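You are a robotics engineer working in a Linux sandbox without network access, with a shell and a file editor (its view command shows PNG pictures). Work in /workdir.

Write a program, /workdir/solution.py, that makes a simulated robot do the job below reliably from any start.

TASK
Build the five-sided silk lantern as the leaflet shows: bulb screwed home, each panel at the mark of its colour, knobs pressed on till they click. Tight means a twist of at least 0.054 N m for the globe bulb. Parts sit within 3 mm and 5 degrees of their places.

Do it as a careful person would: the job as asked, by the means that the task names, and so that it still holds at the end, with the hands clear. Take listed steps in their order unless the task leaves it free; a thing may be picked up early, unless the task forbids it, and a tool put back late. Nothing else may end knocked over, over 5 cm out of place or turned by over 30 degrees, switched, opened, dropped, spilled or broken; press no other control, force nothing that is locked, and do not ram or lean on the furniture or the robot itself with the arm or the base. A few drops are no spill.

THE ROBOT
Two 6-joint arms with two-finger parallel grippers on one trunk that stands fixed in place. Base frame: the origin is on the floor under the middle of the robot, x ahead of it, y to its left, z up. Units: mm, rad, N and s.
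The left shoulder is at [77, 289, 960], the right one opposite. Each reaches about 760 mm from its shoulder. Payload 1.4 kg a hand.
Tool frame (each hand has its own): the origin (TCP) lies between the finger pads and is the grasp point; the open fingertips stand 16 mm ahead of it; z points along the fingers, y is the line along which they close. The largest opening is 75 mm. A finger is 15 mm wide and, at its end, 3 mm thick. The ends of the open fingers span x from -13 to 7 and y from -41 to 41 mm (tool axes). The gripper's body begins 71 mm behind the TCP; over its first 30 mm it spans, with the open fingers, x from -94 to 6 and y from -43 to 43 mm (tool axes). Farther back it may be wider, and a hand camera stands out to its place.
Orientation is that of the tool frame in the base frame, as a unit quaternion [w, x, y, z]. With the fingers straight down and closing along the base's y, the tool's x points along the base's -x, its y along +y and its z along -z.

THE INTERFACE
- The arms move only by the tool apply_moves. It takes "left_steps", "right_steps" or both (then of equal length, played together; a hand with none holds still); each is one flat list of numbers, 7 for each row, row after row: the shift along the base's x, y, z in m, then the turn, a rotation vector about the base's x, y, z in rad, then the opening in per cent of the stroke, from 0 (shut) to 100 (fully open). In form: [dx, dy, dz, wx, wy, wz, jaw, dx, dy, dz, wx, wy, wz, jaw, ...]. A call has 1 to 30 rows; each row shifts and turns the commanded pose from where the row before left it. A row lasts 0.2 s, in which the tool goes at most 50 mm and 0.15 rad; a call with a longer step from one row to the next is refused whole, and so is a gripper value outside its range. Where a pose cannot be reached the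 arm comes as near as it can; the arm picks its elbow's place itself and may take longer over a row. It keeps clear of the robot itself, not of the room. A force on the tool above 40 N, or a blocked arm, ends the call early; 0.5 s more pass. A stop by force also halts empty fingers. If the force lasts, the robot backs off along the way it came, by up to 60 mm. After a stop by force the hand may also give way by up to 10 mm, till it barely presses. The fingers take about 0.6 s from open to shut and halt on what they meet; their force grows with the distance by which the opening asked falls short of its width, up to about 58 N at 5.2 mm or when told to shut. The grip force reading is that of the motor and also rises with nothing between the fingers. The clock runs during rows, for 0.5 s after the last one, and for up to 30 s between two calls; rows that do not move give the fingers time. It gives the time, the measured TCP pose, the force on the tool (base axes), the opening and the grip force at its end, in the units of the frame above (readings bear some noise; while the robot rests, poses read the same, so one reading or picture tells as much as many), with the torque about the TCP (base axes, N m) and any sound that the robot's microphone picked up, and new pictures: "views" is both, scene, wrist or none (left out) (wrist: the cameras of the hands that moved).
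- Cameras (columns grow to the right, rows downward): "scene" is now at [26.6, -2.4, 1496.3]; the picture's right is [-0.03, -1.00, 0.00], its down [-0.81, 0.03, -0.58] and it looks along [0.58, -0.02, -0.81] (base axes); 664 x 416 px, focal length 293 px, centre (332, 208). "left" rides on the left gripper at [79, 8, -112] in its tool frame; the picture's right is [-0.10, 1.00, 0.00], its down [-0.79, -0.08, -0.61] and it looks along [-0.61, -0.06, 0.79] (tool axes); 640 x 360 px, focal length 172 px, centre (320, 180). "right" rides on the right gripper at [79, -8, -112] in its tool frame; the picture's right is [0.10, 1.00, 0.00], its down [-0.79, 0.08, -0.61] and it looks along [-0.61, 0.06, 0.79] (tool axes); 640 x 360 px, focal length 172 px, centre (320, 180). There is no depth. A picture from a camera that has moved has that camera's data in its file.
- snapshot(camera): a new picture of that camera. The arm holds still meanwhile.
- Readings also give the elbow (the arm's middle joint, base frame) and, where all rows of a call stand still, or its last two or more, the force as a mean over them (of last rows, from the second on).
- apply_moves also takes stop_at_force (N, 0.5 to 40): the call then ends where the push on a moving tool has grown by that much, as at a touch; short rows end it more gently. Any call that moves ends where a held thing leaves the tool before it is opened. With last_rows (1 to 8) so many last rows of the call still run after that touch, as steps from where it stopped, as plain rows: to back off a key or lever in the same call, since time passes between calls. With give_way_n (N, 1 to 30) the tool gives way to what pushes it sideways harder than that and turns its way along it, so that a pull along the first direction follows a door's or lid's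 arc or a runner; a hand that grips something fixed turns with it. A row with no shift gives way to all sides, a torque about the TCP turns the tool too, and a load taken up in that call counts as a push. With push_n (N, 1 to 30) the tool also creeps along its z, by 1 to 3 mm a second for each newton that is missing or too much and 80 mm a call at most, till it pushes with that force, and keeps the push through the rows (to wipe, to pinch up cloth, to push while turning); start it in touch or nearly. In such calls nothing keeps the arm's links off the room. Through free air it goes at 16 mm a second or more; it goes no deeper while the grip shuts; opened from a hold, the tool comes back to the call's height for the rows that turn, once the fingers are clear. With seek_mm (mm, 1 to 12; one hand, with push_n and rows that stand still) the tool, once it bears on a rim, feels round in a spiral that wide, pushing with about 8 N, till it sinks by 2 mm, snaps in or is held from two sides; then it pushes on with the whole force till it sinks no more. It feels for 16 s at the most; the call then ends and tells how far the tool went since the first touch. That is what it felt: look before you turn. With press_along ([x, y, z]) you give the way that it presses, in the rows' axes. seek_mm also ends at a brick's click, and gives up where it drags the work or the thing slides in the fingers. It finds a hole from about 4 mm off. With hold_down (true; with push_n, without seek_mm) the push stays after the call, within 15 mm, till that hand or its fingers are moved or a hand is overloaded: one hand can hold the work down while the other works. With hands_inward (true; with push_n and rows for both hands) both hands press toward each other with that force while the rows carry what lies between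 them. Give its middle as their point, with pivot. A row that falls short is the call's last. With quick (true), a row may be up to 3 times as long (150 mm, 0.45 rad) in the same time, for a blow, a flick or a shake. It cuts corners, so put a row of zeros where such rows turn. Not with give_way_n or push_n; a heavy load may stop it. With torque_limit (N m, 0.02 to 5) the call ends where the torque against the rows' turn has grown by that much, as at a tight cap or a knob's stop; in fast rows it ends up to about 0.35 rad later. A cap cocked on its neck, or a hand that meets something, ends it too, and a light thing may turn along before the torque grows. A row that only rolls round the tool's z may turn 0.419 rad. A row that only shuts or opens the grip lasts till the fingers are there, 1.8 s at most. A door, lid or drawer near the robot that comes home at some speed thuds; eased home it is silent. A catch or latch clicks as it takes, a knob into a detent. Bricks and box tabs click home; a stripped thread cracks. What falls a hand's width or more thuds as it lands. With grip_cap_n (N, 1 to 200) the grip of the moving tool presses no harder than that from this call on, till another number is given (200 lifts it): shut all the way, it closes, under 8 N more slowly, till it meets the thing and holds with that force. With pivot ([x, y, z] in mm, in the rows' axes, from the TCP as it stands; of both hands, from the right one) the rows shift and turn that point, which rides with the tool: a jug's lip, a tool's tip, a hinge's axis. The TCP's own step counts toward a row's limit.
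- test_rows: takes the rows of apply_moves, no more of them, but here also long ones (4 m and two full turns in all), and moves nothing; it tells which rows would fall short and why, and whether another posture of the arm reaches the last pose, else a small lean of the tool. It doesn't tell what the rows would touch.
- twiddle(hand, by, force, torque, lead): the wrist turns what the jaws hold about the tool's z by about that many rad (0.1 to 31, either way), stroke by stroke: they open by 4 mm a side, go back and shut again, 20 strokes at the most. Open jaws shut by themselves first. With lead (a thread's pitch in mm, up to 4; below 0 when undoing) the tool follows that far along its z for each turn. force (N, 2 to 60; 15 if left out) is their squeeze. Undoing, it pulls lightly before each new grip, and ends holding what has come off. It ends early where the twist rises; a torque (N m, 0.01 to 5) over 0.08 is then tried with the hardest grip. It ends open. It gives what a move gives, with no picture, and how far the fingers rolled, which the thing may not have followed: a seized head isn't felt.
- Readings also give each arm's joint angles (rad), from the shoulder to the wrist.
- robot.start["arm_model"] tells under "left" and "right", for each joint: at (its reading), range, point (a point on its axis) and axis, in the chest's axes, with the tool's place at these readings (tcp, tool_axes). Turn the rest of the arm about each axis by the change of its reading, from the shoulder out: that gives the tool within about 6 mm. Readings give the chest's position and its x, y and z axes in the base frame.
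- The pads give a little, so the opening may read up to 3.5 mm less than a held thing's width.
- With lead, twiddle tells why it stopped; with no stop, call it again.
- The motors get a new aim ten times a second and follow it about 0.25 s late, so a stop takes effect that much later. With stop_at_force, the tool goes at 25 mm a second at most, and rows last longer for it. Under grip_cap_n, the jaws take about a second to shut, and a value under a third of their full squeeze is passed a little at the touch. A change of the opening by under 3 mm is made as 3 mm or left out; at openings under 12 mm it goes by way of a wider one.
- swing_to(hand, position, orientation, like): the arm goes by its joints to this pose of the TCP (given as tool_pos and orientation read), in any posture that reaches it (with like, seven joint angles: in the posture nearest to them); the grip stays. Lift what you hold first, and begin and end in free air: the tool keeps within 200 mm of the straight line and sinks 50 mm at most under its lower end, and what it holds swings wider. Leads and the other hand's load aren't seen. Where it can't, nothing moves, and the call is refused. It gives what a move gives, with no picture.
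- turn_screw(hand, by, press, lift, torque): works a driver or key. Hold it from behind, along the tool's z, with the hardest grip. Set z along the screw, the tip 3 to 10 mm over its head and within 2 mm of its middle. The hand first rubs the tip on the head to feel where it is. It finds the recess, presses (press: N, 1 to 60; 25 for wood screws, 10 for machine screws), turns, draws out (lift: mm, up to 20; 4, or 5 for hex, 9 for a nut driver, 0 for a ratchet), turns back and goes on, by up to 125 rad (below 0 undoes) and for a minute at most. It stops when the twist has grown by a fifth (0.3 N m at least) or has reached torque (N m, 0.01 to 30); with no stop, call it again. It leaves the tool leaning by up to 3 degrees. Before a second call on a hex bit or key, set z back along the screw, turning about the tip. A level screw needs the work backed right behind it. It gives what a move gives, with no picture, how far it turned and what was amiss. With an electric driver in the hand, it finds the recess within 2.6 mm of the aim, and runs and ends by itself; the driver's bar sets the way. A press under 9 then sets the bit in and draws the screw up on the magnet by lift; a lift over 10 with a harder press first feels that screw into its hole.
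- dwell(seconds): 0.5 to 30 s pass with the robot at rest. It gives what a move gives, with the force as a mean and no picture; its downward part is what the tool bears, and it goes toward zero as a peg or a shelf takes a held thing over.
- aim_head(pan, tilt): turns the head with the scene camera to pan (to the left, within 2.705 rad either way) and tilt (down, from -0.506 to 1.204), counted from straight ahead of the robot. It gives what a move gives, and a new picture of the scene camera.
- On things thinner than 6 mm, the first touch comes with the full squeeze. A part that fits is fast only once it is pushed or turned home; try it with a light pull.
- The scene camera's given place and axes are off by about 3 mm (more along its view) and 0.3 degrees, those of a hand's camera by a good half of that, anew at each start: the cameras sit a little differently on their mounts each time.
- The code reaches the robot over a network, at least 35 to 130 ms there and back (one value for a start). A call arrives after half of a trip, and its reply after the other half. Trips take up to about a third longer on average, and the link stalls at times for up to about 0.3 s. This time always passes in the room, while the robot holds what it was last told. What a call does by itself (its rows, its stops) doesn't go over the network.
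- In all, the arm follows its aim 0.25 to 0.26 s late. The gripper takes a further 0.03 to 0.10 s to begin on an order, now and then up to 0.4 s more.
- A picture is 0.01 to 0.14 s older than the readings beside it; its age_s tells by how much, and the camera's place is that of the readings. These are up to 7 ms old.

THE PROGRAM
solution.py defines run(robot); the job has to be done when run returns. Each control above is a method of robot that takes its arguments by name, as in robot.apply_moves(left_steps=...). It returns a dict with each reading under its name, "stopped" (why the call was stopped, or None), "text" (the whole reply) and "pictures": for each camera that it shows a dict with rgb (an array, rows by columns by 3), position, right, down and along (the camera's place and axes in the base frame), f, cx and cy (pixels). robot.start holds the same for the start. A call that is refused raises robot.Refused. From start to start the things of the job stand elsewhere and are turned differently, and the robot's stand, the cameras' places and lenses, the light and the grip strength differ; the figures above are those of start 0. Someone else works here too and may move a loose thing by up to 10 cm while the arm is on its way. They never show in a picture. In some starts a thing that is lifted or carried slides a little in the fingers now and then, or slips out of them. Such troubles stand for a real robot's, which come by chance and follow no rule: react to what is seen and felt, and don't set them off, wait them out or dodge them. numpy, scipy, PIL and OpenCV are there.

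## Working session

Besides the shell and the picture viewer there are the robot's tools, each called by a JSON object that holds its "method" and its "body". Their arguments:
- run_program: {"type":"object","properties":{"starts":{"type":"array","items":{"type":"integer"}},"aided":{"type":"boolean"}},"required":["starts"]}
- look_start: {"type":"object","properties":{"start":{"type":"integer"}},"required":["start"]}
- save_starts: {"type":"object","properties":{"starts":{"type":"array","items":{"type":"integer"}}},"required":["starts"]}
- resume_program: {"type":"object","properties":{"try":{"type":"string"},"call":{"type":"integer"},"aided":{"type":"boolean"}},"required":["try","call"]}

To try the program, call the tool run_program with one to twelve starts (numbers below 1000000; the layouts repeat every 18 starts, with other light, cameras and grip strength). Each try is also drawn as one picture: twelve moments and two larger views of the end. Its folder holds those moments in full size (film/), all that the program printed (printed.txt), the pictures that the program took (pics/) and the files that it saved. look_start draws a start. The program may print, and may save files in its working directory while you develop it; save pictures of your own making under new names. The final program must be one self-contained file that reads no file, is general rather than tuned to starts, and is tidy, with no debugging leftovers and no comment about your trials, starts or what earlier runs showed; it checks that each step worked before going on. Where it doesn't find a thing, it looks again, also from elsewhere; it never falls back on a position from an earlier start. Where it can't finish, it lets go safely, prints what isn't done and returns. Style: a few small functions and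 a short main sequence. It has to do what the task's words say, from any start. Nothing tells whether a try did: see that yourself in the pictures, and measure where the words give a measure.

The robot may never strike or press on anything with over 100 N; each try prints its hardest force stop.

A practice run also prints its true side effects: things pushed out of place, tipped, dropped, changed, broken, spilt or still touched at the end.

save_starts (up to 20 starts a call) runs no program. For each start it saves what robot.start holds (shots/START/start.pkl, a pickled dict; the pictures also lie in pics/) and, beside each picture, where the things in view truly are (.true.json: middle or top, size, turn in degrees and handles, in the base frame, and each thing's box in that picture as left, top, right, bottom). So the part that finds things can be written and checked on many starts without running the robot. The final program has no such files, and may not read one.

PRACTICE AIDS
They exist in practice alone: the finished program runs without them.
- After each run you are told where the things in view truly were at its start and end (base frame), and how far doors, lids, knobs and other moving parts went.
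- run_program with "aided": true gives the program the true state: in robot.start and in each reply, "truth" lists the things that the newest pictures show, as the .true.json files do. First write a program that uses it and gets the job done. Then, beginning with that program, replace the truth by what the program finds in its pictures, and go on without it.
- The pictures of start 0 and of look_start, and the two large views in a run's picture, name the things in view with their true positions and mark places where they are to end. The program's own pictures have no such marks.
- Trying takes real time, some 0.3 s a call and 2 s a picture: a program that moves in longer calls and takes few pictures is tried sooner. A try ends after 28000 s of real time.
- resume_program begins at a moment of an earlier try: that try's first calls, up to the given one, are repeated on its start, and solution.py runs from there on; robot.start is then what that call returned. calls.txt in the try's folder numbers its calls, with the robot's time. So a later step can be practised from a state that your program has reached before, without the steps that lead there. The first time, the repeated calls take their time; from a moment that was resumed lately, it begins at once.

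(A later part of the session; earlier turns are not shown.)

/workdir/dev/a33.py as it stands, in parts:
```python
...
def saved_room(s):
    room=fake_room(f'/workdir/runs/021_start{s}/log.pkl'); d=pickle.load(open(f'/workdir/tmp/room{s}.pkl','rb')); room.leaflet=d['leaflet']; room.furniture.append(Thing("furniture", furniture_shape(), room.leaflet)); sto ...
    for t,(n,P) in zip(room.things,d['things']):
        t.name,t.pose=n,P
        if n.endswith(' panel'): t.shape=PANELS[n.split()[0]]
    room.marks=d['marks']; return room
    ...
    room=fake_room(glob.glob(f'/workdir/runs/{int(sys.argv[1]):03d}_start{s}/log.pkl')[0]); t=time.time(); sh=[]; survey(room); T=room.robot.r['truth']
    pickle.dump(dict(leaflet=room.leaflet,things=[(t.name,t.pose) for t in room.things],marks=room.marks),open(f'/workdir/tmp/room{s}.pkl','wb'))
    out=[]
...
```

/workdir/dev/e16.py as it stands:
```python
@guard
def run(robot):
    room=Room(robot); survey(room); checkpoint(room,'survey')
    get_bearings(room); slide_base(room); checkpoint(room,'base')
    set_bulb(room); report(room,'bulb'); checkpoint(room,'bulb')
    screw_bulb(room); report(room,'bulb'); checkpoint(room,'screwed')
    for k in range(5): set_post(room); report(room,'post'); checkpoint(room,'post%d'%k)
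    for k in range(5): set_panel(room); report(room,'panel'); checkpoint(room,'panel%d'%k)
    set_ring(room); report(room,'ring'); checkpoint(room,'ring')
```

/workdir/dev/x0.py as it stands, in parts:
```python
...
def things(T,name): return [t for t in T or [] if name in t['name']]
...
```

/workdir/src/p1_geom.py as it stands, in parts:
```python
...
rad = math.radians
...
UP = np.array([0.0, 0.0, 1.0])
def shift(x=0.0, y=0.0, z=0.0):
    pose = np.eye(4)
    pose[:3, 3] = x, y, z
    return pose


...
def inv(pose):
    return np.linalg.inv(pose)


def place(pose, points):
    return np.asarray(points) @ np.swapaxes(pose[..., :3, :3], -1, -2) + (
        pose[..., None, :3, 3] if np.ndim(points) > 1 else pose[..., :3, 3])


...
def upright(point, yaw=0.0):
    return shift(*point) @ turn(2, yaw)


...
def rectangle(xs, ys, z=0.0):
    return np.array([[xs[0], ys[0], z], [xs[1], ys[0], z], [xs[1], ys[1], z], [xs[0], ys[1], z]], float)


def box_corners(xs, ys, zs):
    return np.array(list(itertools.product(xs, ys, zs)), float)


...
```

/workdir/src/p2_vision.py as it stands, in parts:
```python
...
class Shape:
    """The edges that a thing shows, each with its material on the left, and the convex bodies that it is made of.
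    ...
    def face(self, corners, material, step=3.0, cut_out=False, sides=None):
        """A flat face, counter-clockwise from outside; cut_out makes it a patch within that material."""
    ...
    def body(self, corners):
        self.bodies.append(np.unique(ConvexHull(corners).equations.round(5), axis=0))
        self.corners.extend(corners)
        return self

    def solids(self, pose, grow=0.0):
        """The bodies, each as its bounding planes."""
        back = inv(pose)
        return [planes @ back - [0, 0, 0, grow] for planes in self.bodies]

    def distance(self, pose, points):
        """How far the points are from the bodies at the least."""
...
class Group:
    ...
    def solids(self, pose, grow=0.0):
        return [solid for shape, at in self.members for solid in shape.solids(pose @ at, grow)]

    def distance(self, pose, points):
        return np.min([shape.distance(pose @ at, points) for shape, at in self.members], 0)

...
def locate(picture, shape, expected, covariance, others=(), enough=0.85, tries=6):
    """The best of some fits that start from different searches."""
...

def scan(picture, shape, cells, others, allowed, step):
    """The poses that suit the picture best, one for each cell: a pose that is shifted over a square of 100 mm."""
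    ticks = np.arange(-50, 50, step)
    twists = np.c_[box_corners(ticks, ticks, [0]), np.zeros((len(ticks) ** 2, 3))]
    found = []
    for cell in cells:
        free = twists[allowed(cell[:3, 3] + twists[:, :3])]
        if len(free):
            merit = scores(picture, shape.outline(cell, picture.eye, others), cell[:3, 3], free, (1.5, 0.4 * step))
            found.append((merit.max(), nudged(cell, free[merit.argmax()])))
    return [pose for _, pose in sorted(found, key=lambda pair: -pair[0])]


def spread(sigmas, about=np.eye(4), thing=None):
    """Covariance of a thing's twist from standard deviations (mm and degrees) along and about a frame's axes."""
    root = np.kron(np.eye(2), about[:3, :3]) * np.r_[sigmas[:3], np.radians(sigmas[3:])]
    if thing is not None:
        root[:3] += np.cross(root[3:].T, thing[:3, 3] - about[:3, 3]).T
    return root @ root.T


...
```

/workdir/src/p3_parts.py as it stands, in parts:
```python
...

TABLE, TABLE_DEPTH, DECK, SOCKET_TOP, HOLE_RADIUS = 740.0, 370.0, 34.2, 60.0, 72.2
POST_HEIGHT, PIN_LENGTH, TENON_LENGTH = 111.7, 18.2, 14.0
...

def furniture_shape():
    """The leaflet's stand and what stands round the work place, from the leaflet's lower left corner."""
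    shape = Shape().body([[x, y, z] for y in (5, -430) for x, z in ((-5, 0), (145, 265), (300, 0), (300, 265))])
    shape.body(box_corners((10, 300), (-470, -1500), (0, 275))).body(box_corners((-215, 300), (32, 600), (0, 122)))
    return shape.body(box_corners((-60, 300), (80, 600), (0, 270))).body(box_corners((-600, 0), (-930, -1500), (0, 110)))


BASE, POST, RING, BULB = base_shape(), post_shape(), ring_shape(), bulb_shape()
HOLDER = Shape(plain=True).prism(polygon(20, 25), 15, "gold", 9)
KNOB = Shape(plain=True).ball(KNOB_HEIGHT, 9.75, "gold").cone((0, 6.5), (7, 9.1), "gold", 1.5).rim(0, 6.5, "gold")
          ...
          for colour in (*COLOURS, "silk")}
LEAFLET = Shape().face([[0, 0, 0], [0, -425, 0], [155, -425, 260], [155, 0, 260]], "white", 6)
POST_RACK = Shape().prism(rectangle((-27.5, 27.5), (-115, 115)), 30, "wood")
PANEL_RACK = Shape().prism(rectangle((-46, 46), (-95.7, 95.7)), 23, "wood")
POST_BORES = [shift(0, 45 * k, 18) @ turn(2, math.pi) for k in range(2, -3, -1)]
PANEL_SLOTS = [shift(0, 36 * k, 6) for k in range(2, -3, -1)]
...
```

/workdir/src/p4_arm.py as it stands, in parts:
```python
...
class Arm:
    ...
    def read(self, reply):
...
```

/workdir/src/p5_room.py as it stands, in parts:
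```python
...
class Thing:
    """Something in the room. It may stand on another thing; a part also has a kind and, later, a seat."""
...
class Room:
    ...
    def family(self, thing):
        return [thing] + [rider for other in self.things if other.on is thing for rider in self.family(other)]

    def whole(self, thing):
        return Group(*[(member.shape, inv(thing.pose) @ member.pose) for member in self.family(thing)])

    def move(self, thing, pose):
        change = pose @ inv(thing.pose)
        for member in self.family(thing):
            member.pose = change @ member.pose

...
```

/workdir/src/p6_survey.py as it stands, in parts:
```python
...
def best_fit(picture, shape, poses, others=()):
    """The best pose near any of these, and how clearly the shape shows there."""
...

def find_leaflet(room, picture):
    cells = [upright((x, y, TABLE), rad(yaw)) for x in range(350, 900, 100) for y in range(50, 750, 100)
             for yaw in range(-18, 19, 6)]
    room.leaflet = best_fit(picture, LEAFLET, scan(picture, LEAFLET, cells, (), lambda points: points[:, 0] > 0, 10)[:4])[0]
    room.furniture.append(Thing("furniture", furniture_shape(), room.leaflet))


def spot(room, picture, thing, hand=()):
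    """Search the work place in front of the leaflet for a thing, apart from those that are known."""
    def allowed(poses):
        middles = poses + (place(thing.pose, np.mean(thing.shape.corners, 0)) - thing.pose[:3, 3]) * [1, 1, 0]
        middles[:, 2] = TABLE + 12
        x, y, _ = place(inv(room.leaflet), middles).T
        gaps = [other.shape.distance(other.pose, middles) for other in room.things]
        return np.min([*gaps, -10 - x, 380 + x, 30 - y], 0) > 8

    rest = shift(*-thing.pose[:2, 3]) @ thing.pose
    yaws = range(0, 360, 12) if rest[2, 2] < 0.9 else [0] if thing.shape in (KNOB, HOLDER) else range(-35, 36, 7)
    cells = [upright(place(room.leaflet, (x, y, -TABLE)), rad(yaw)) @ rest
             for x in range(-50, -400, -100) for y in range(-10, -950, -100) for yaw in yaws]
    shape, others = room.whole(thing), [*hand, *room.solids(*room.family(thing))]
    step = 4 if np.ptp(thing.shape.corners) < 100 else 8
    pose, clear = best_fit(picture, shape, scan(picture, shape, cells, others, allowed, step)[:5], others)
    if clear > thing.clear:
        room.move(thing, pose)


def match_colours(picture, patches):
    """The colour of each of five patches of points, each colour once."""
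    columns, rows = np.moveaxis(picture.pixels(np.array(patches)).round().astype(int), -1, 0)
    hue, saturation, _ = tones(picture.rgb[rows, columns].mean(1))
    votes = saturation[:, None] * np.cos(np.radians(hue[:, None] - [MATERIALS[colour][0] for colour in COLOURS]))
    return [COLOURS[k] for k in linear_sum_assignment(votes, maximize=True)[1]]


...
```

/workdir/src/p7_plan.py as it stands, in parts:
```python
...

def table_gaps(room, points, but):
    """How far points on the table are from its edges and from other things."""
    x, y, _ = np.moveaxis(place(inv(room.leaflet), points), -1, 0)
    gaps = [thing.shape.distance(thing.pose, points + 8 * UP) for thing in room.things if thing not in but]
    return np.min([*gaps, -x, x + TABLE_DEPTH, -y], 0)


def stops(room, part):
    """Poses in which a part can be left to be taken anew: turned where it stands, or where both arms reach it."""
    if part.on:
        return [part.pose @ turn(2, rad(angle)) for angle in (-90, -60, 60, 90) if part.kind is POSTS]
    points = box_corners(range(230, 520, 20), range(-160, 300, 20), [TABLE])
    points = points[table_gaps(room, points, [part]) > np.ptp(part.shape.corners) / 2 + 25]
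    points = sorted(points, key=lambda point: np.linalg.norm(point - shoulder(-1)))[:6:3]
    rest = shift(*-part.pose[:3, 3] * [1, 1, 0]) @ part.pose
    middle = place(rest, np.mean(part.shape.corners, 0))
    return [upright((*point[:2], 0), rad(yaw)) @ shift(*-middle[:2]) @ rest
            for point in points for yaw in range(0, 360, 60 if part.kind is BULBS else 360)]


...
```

View /workdir/tmp/a.png

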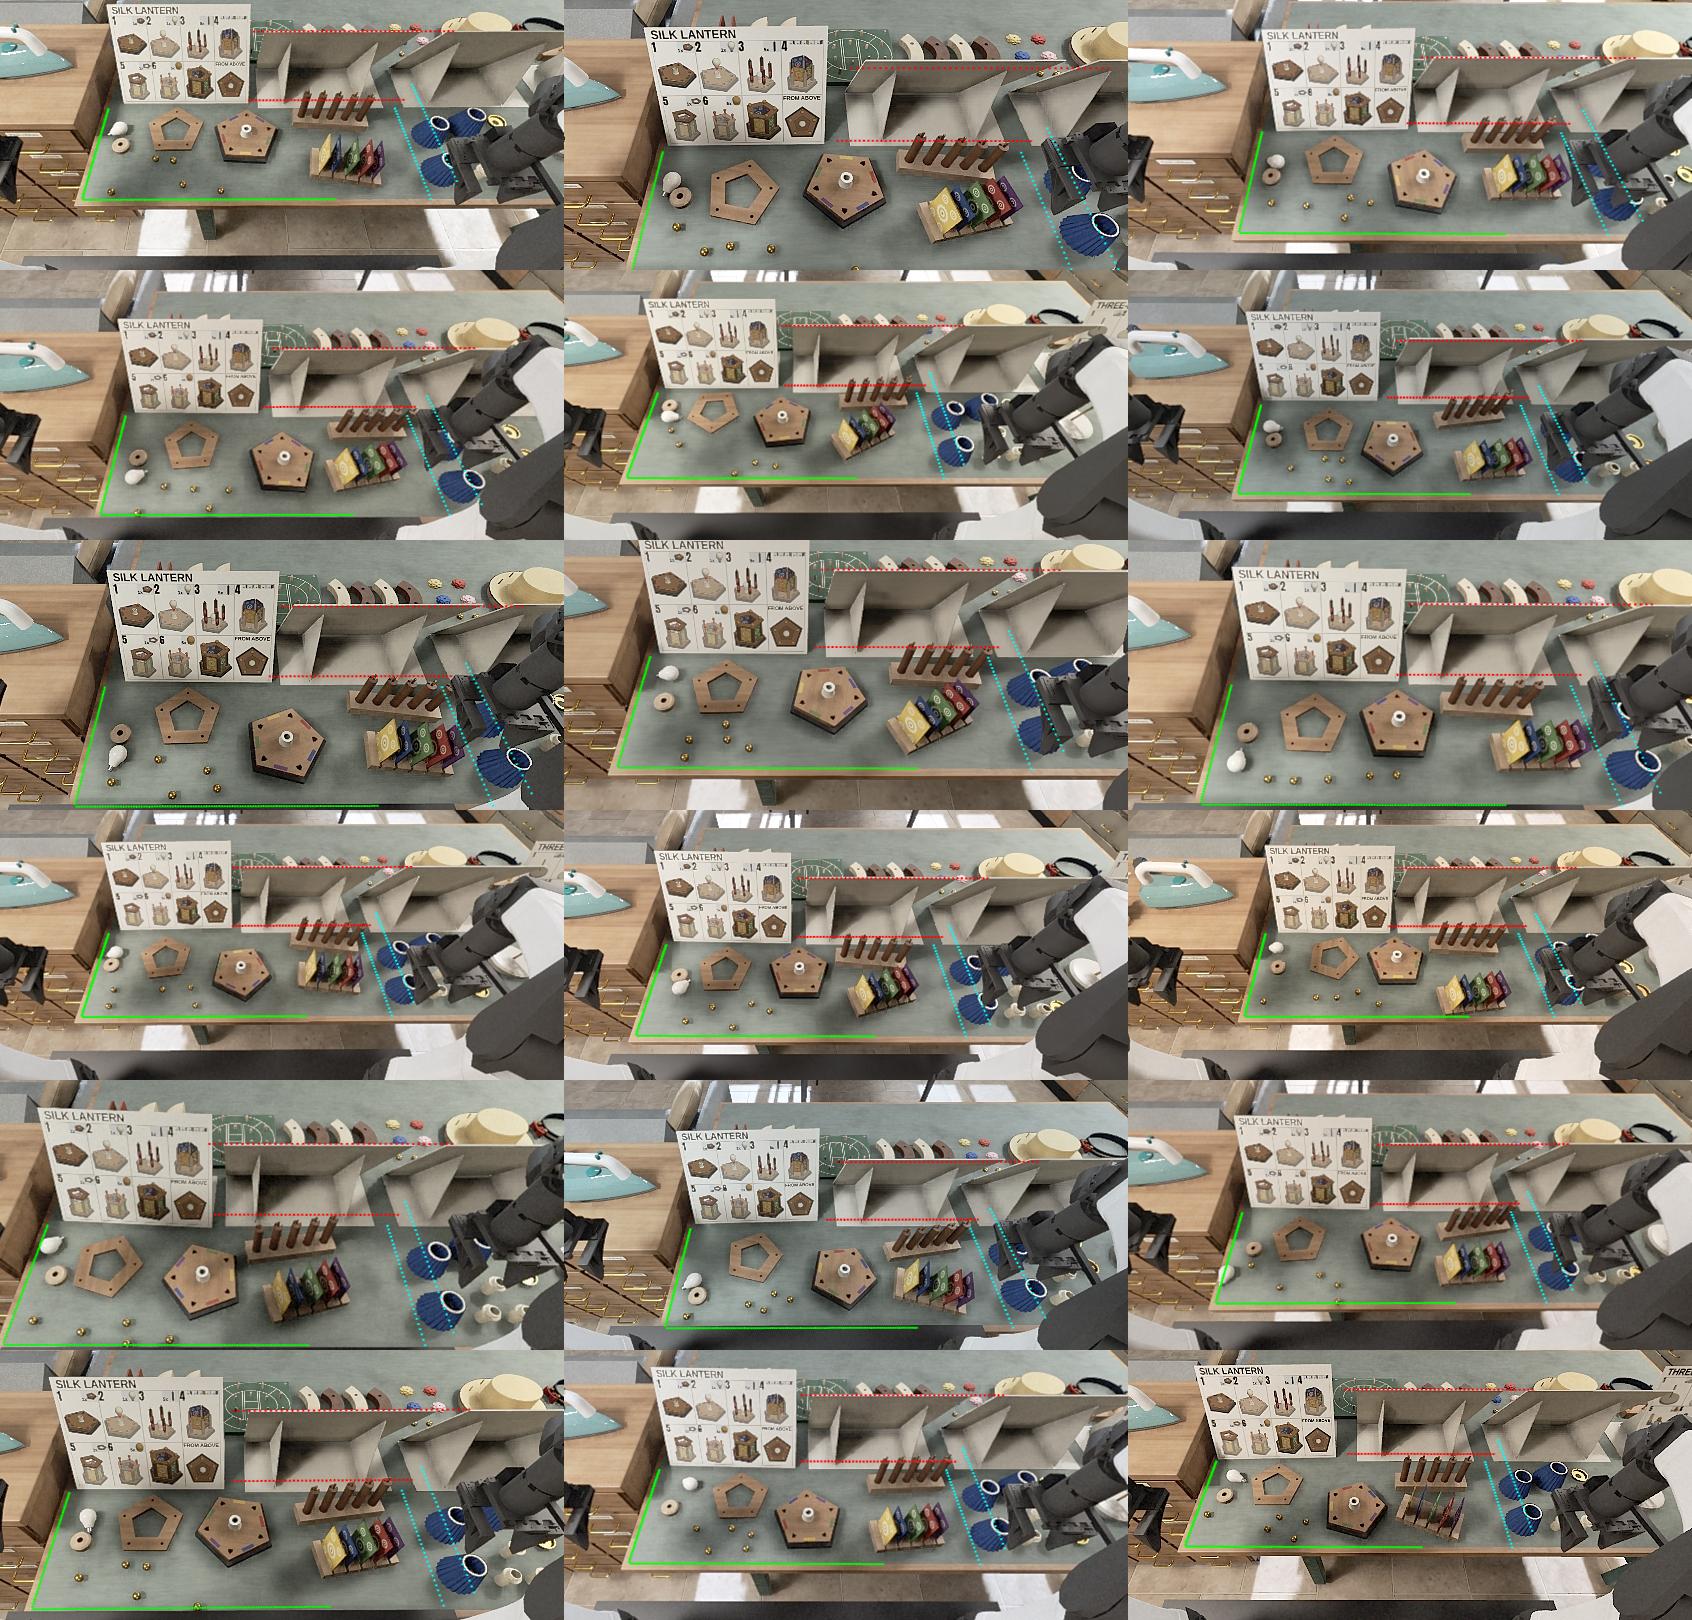

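```bash
cd /workdir; python - <<'E'
p='src/p3_parts.py'; s=open(p).read()
a=s.index('def furniture_shape'); b=s.index('BASE, POST, RING')
s=s[:a]+'''def furniture_shape():
    """What stands round the work place, from the front left corner of the table's green top."""
    shape = Shape().body(box_corners((135, 700), (17, 600), (0, 122))).body(box_corners((290, 700), (60, 600), (0, 270)))
    return shape.body(box_corners((355, 700), (-490, -1500), (0, 275))).body(box_corners((0, 355), (-960, -1500), (0, 110)))


'''+s[b:]
s=s.replace('''[155, 0, 260]], "white", 6)
''','''[155, 0, 260]], "white", 6)
LEAFLET.body([[x, y, z] for y in (5, -430) for x, z in ((-5, 0), (145, 265), (300, 0), (300, 265))])
TABLE_TOP = Shape().face(rectangle((0, 330), (-700, 0)), "wood", 6, cut_out=True, sides=(2, 3))
''')
s=s.replace("TABLE, TABLE_DEPTH, DECK, SOCKET_TOP, HOLE_RADIUS = 740.0, 370.0,","TABLE, DECK, SOCKET_TOP, HOLE_RADIUS = 740.0,")
s=s.replace('''LEAFLET.body([[x, y, z] for y in (5, -430) for x, z in ((-5, 0), (145, 265), (300, 0), (300, 265))])
''','''LEAFLET_STAND = Shape().body([[x, y, z] for y in (5, -430) for x, z in ((-5, 0), (145, 265), (300, 0), (300, 265))])
''')
open(p,'w').write(s)
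p='src/p6_survey.py'; s=open(p).read()
a=s.index('def find_leaflet'); b=s.index('def match_colours')
s=s[:a]+'''def find_table(room, picture):
    """Find the leaflet, and from it the table's corner and the furniture."""
    cells = [upright((x, y, TABLE), rad(yaw)) for x in range(350, 900, 100) for y in range(50, 750, 100)
             for yaw in range(-18, 19, 6)]
    leaflet, _ = best_fit(picture, LEAFLET, scan(picture, LEAFLET, cells, (), lambda points: points[:, 0] > 0, 10)[:4])
    room.table = locate(picture, TABLE_TOP, leaflet @ shift(-342, 25), spread((12, 15, 0.1, 0.05, 0.05, 2))).pose
    room.furniture += [Thing("leaflet", LEAFLET_STAND, leaflet), Thing("furniture", furniture_shape(), room.table)]


def table_gaps(room, points, but=()):
    """How far points on the table are from its edges and from other things."""
    x, y, _ = np.moveaxis(place(inv(room.table), points), -1, 0)
    gaps = [thing.shape.distance(thing.pose, points + 8 * UP) for thing in room.things + room.furniture if thing not in but]
    return np.min([*gaps, x + 22, 18 - y], 0)


def spot(room, picture, thing, hand=()):
    """Search the free part of the work place for a thing."""
    def allowed(points):
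        return table_gaps(room, points * [1, 1, 0] + [*middle[:2], TABLE]) > 12

    rest = shift(*-thing.pose[:2, 3]) @ thing.pose
    yaws = range(0, 360, 12) if rest[2, 2] < 0.9 else [0] if thing.shape in (KNOB, HOLDER) else range(-35, 36, 7)
    shape, others, found = room.whole(thing), [*hand, *room.solids(*room.family(thing))], []
    middle = np.zeros(3)
    cells = [upright(place(room.table, (x, y, -TABLE)), rad(yaw)) @ rest
             for x in range(30, 400, 100) for y in range(-30, -1000, -100) for yaw in yaws]
    step = 4 if np.ptp(thing.shape.corners) < 100 else 8
    pose, clear = best_fit(picture, shape, scan(picture, shape, cells, others, allowed, step)[:5], others)
    if clear > thing.clear:
        room.move(thing, pose)


'''+s[b:]
s=s.replace("find_leaflet(room, picture)","find_table(room, picture)")
# allowed gets poses
s=s.replace('''    def allowed(points):
        return table_gaps(room, points * [1, 1, 0] + [*middle[:2], TABLE]) > 12
''','''    def allowed(cell, shifts):
        return table_gaps(room, place(cell, np.mean(thing.shape.corners, 0)) * [1, 1, 0] + TABLE * UP + shifts) > 12
''').replace("    middle = np.zeros(3)\n","").replace("shape, others, found = room.whole(thing), [*hand, *room.solids(*room.family(thing))], []","shape, others = room.whole(thing), [*hand, *room.solids(*room.family(thing))]")
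s=s.replace("scan(picture, LEAFLET, cells, (), lambda points: points[:, 0] > 0, 10)","scan(picture, LEAFLET, cells, 10)").replace("scan(picture, shape, cells, others, allowed, step)","scan(picture, shape, cells, step, others, allowed)")
open(p,'w').write(s)
p='src/p2_vision.py'; s=open(p).read()
s=s.replace("def scan(picture, shape, cells, others, allowed, step):","def scan(picture, shape, cells, step, others=(), allowed=None):").replace("free = twists[allowed(cell[:3, 3] + twists[:, :3])]","free = twists[allowed(cell, twists[:, :3])] if allowed else twists")
open(p,'w').write(s)
p='src/p7_plan.py'; s=open(p).read()
a=s.index('def table_gaps'); b=s.index('def stops')
s=s[:a]+s[b:]
open(p,'w').write(s)
p='dev/a33.py'; s=open(p).read()
s=s.replace("room.leaflet=d['leaflet']; room.furniture.append(Thing(\"furniture\", furniture_shape(), room.leaflet))","room.leaflet=d['leaflet']; room.table=d['table']; room.furniture+=[Thing('leaflet',LEAFLET_STAND,room.leaflet),Thing(\"furniture\", furniture_shape(), room.table)]")
s=s.replace("    pickle.dump(dict(leaflet=room.leaflet,","    room.leaflet=room.furniture[1].pose; pickle.dump(dict(leaflet=room.leaflet,table=room.table,")
open(p,'w').write(s)
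E
cd dev; export OMP_NUM_THREADS=1 OPENBLAS_NUM_THREADS=1; (python a33.py 21 0 1 2 3 4 5 6 7 8 > ../tmp/o1.txt 2>&1 &  python a33.py 21 9 10 11 12 13 14 15 16 17 > ../tmp/o2.txt 2>&1; wait); cat ../tmp/o1.txt ../tmp/o2.txt; python -c "
import cv2,numpy as np
cv2.imwrite('/workdir/tmp/a.png',np.vstack([cv2.imread('/workdir/tmp/a0.png'),cv2.imread('/workdir/tmp/a9.png')]))"
```

```text
0 0.78 0.60 0.79 0.15 0.41 0.73 0.81 0.93 0.88 0.85 0.84 0.77 | ba3 ye5 bl4 gr6 re6 pu5 bu2 brygp 39s
1 0.61 0.72 0.90 0.22 0.43 0.44 0.23 0.91 0.87 0.83 0.79 0.57 | ba6 ye7 bl11 gr7 re7 pu11 bu5 brygp 41s
2 0.77 0.54 0.80 0.24 0.30 0.66 0.30 0.93 0.92 0.84 0.75 0.73 | ba6 ye7 bl5 gr7 re7 pu5 bu7 brygp 40s
3 0.75 0.57 0.73 0.21 0.33 0.85 0.26 0.90 0.83 0.83 0.81 0.81 | ba4 ye3 bl5 gr3 re2 pu3 bu5 brygp 42s
4 0.73 0.66 0.70 0.17 0.34 0.76 0.51 0.77 0.85 0.73 0.84 0.56 | ba1 ye2 bl6 gr2 re3 pu6 bu4 brygp 42s
5 0.29 0.63 0.87 0.21 0.29 0.77 0.42 0.91 0.77 0.75 0.71 0.70 | ba2 ye2 bl7 gr2 re3 pu7 bu8 brygp 42s
6 0.61 0.71 0.90 0.21 0.35 0.72 0.45 0.89 0.86 0.84 0.83 0.82 | ba2 ye5 bl5 gr6 re6 pu5 bu2 brygp 38s
7 0.69 0.63 0.84 0.19 0.44 0.78 0.72 0.91 0.91 0.86 0.86 0.85 | ba7 ye7 bl3 gr7 re7 pu3 bu4 brygp 41s
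8 0.74 0.66 0.79 0.23 0.43 0.69 0.37 0.88 0.85 0.82 0.82 0.81 | ba2 ye4 bl3 gr4 re4 pu2 bu4 brygp 43s
9 0.75 0.58 0.71 0.15 0.32 0.86 0.40 0.93 0.92 0.88 0.82 0.80 | ba4 ye7 bl6 gr8 re8 pu7 bu5 brygp 39s
10 0.78 0.69 0.80 0.17 0.43 0.73 0.67 0.93 0.86 0.86 0.84 0.79 | ba3 ye4 bl1 gr4 re4 pu2 bu5 brygp 40s
11 0.68 0.50 0.64 0.15 0.41 0.74 0.31 0.78 0.77 0.75 0.75 0.72 | ba5 ye6 bl10 gr6 re7 pu9 bu5 brygp 41s
12 0.69 0.63 0.86 0.09 0.28 0.87 0.75 0.90 0.86 0.83 0.82 0.38 | ba7 ye6 pu109 gr5 re5 bl107 bu9 brygp 42s
13 0.72 0.66 0.89 0.21 0.24 0.69 0.25 0.88 0.69 0.68 0.68 0.52 | ba3 ye2 bl7 gr2 re3 pu7 bu2 brygp 43s
14 0.42 0.59 0.79 0.20 0.32 0.76 0.40 0.96 0.84 0.78 0.76 0.62 | ba6 ye12 bl12 gr12 re13 pu13 bu13 brygp 43s
15 0.41 0.67 0.89 0.19 0.33 0.76 0.50 0.89 0.82 0.80 0.74 0.62 | ba8 ye10 bl11 gr10 re10 pu12 bu10 brygp 40s
16 0.83 0.63 0.81 0.19 0.37 0.42 0.43 0.95 0.88 0.87 0.83 0.81 | ba5 ye6 bl8 gr7 re7 pu8 bu16 brygp 41s
17 0.73 0.68 0.69 0.10 0.40 0.75 0.46 0.84 0.80 0.73 0.72 0.55 | ba1 ye2 bl2 gr2 re2 pu3 bu3 brygp 43s
```

```bash
cd /workdir && wc -l src/*.py dev/x0.py dev/e16.py && cat dev/mk.sh
```

```text
  165 src/p1_geom.py
  300 src/p2_vision.py
   96 src/p3_parts.py
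  153 src/p4_arm.py
  152 src/p5_room.py
   89 src/p6_survey.py
   73 src/p7_plan.py
  125 src/p8_skills.py
  105 src/p9_job.py
   87 dev/x0.py
    9 dev/e16.py
 1354 total
#!/bin/bash
# mk.sh eN [run tag]
cd /workdir; cat src/p*.py dev/x0.py dev/$1.py > solution.py
if [ -n "$2" ]; then python - "$2" "$3" >> solution.py <<'PY'
import sys,pickle,glob
n,_,st=sys.argv[1].partition(':')
for r in pickle.load(open(glob.glob(f'/workdir/runs/{int(n):03d}_start{st or "*"}/log.pkl')[0],'rb')):
    if sys.argv[2] in r.get('ck',{}): s=r['ck'][sys.argv[2]]
print('STATE=',repr(s)); print('resume at call',s[0],file=sys.stderr)
PY
fi
python -c "import ast;ast.parse(open('solution.py').read())"
```

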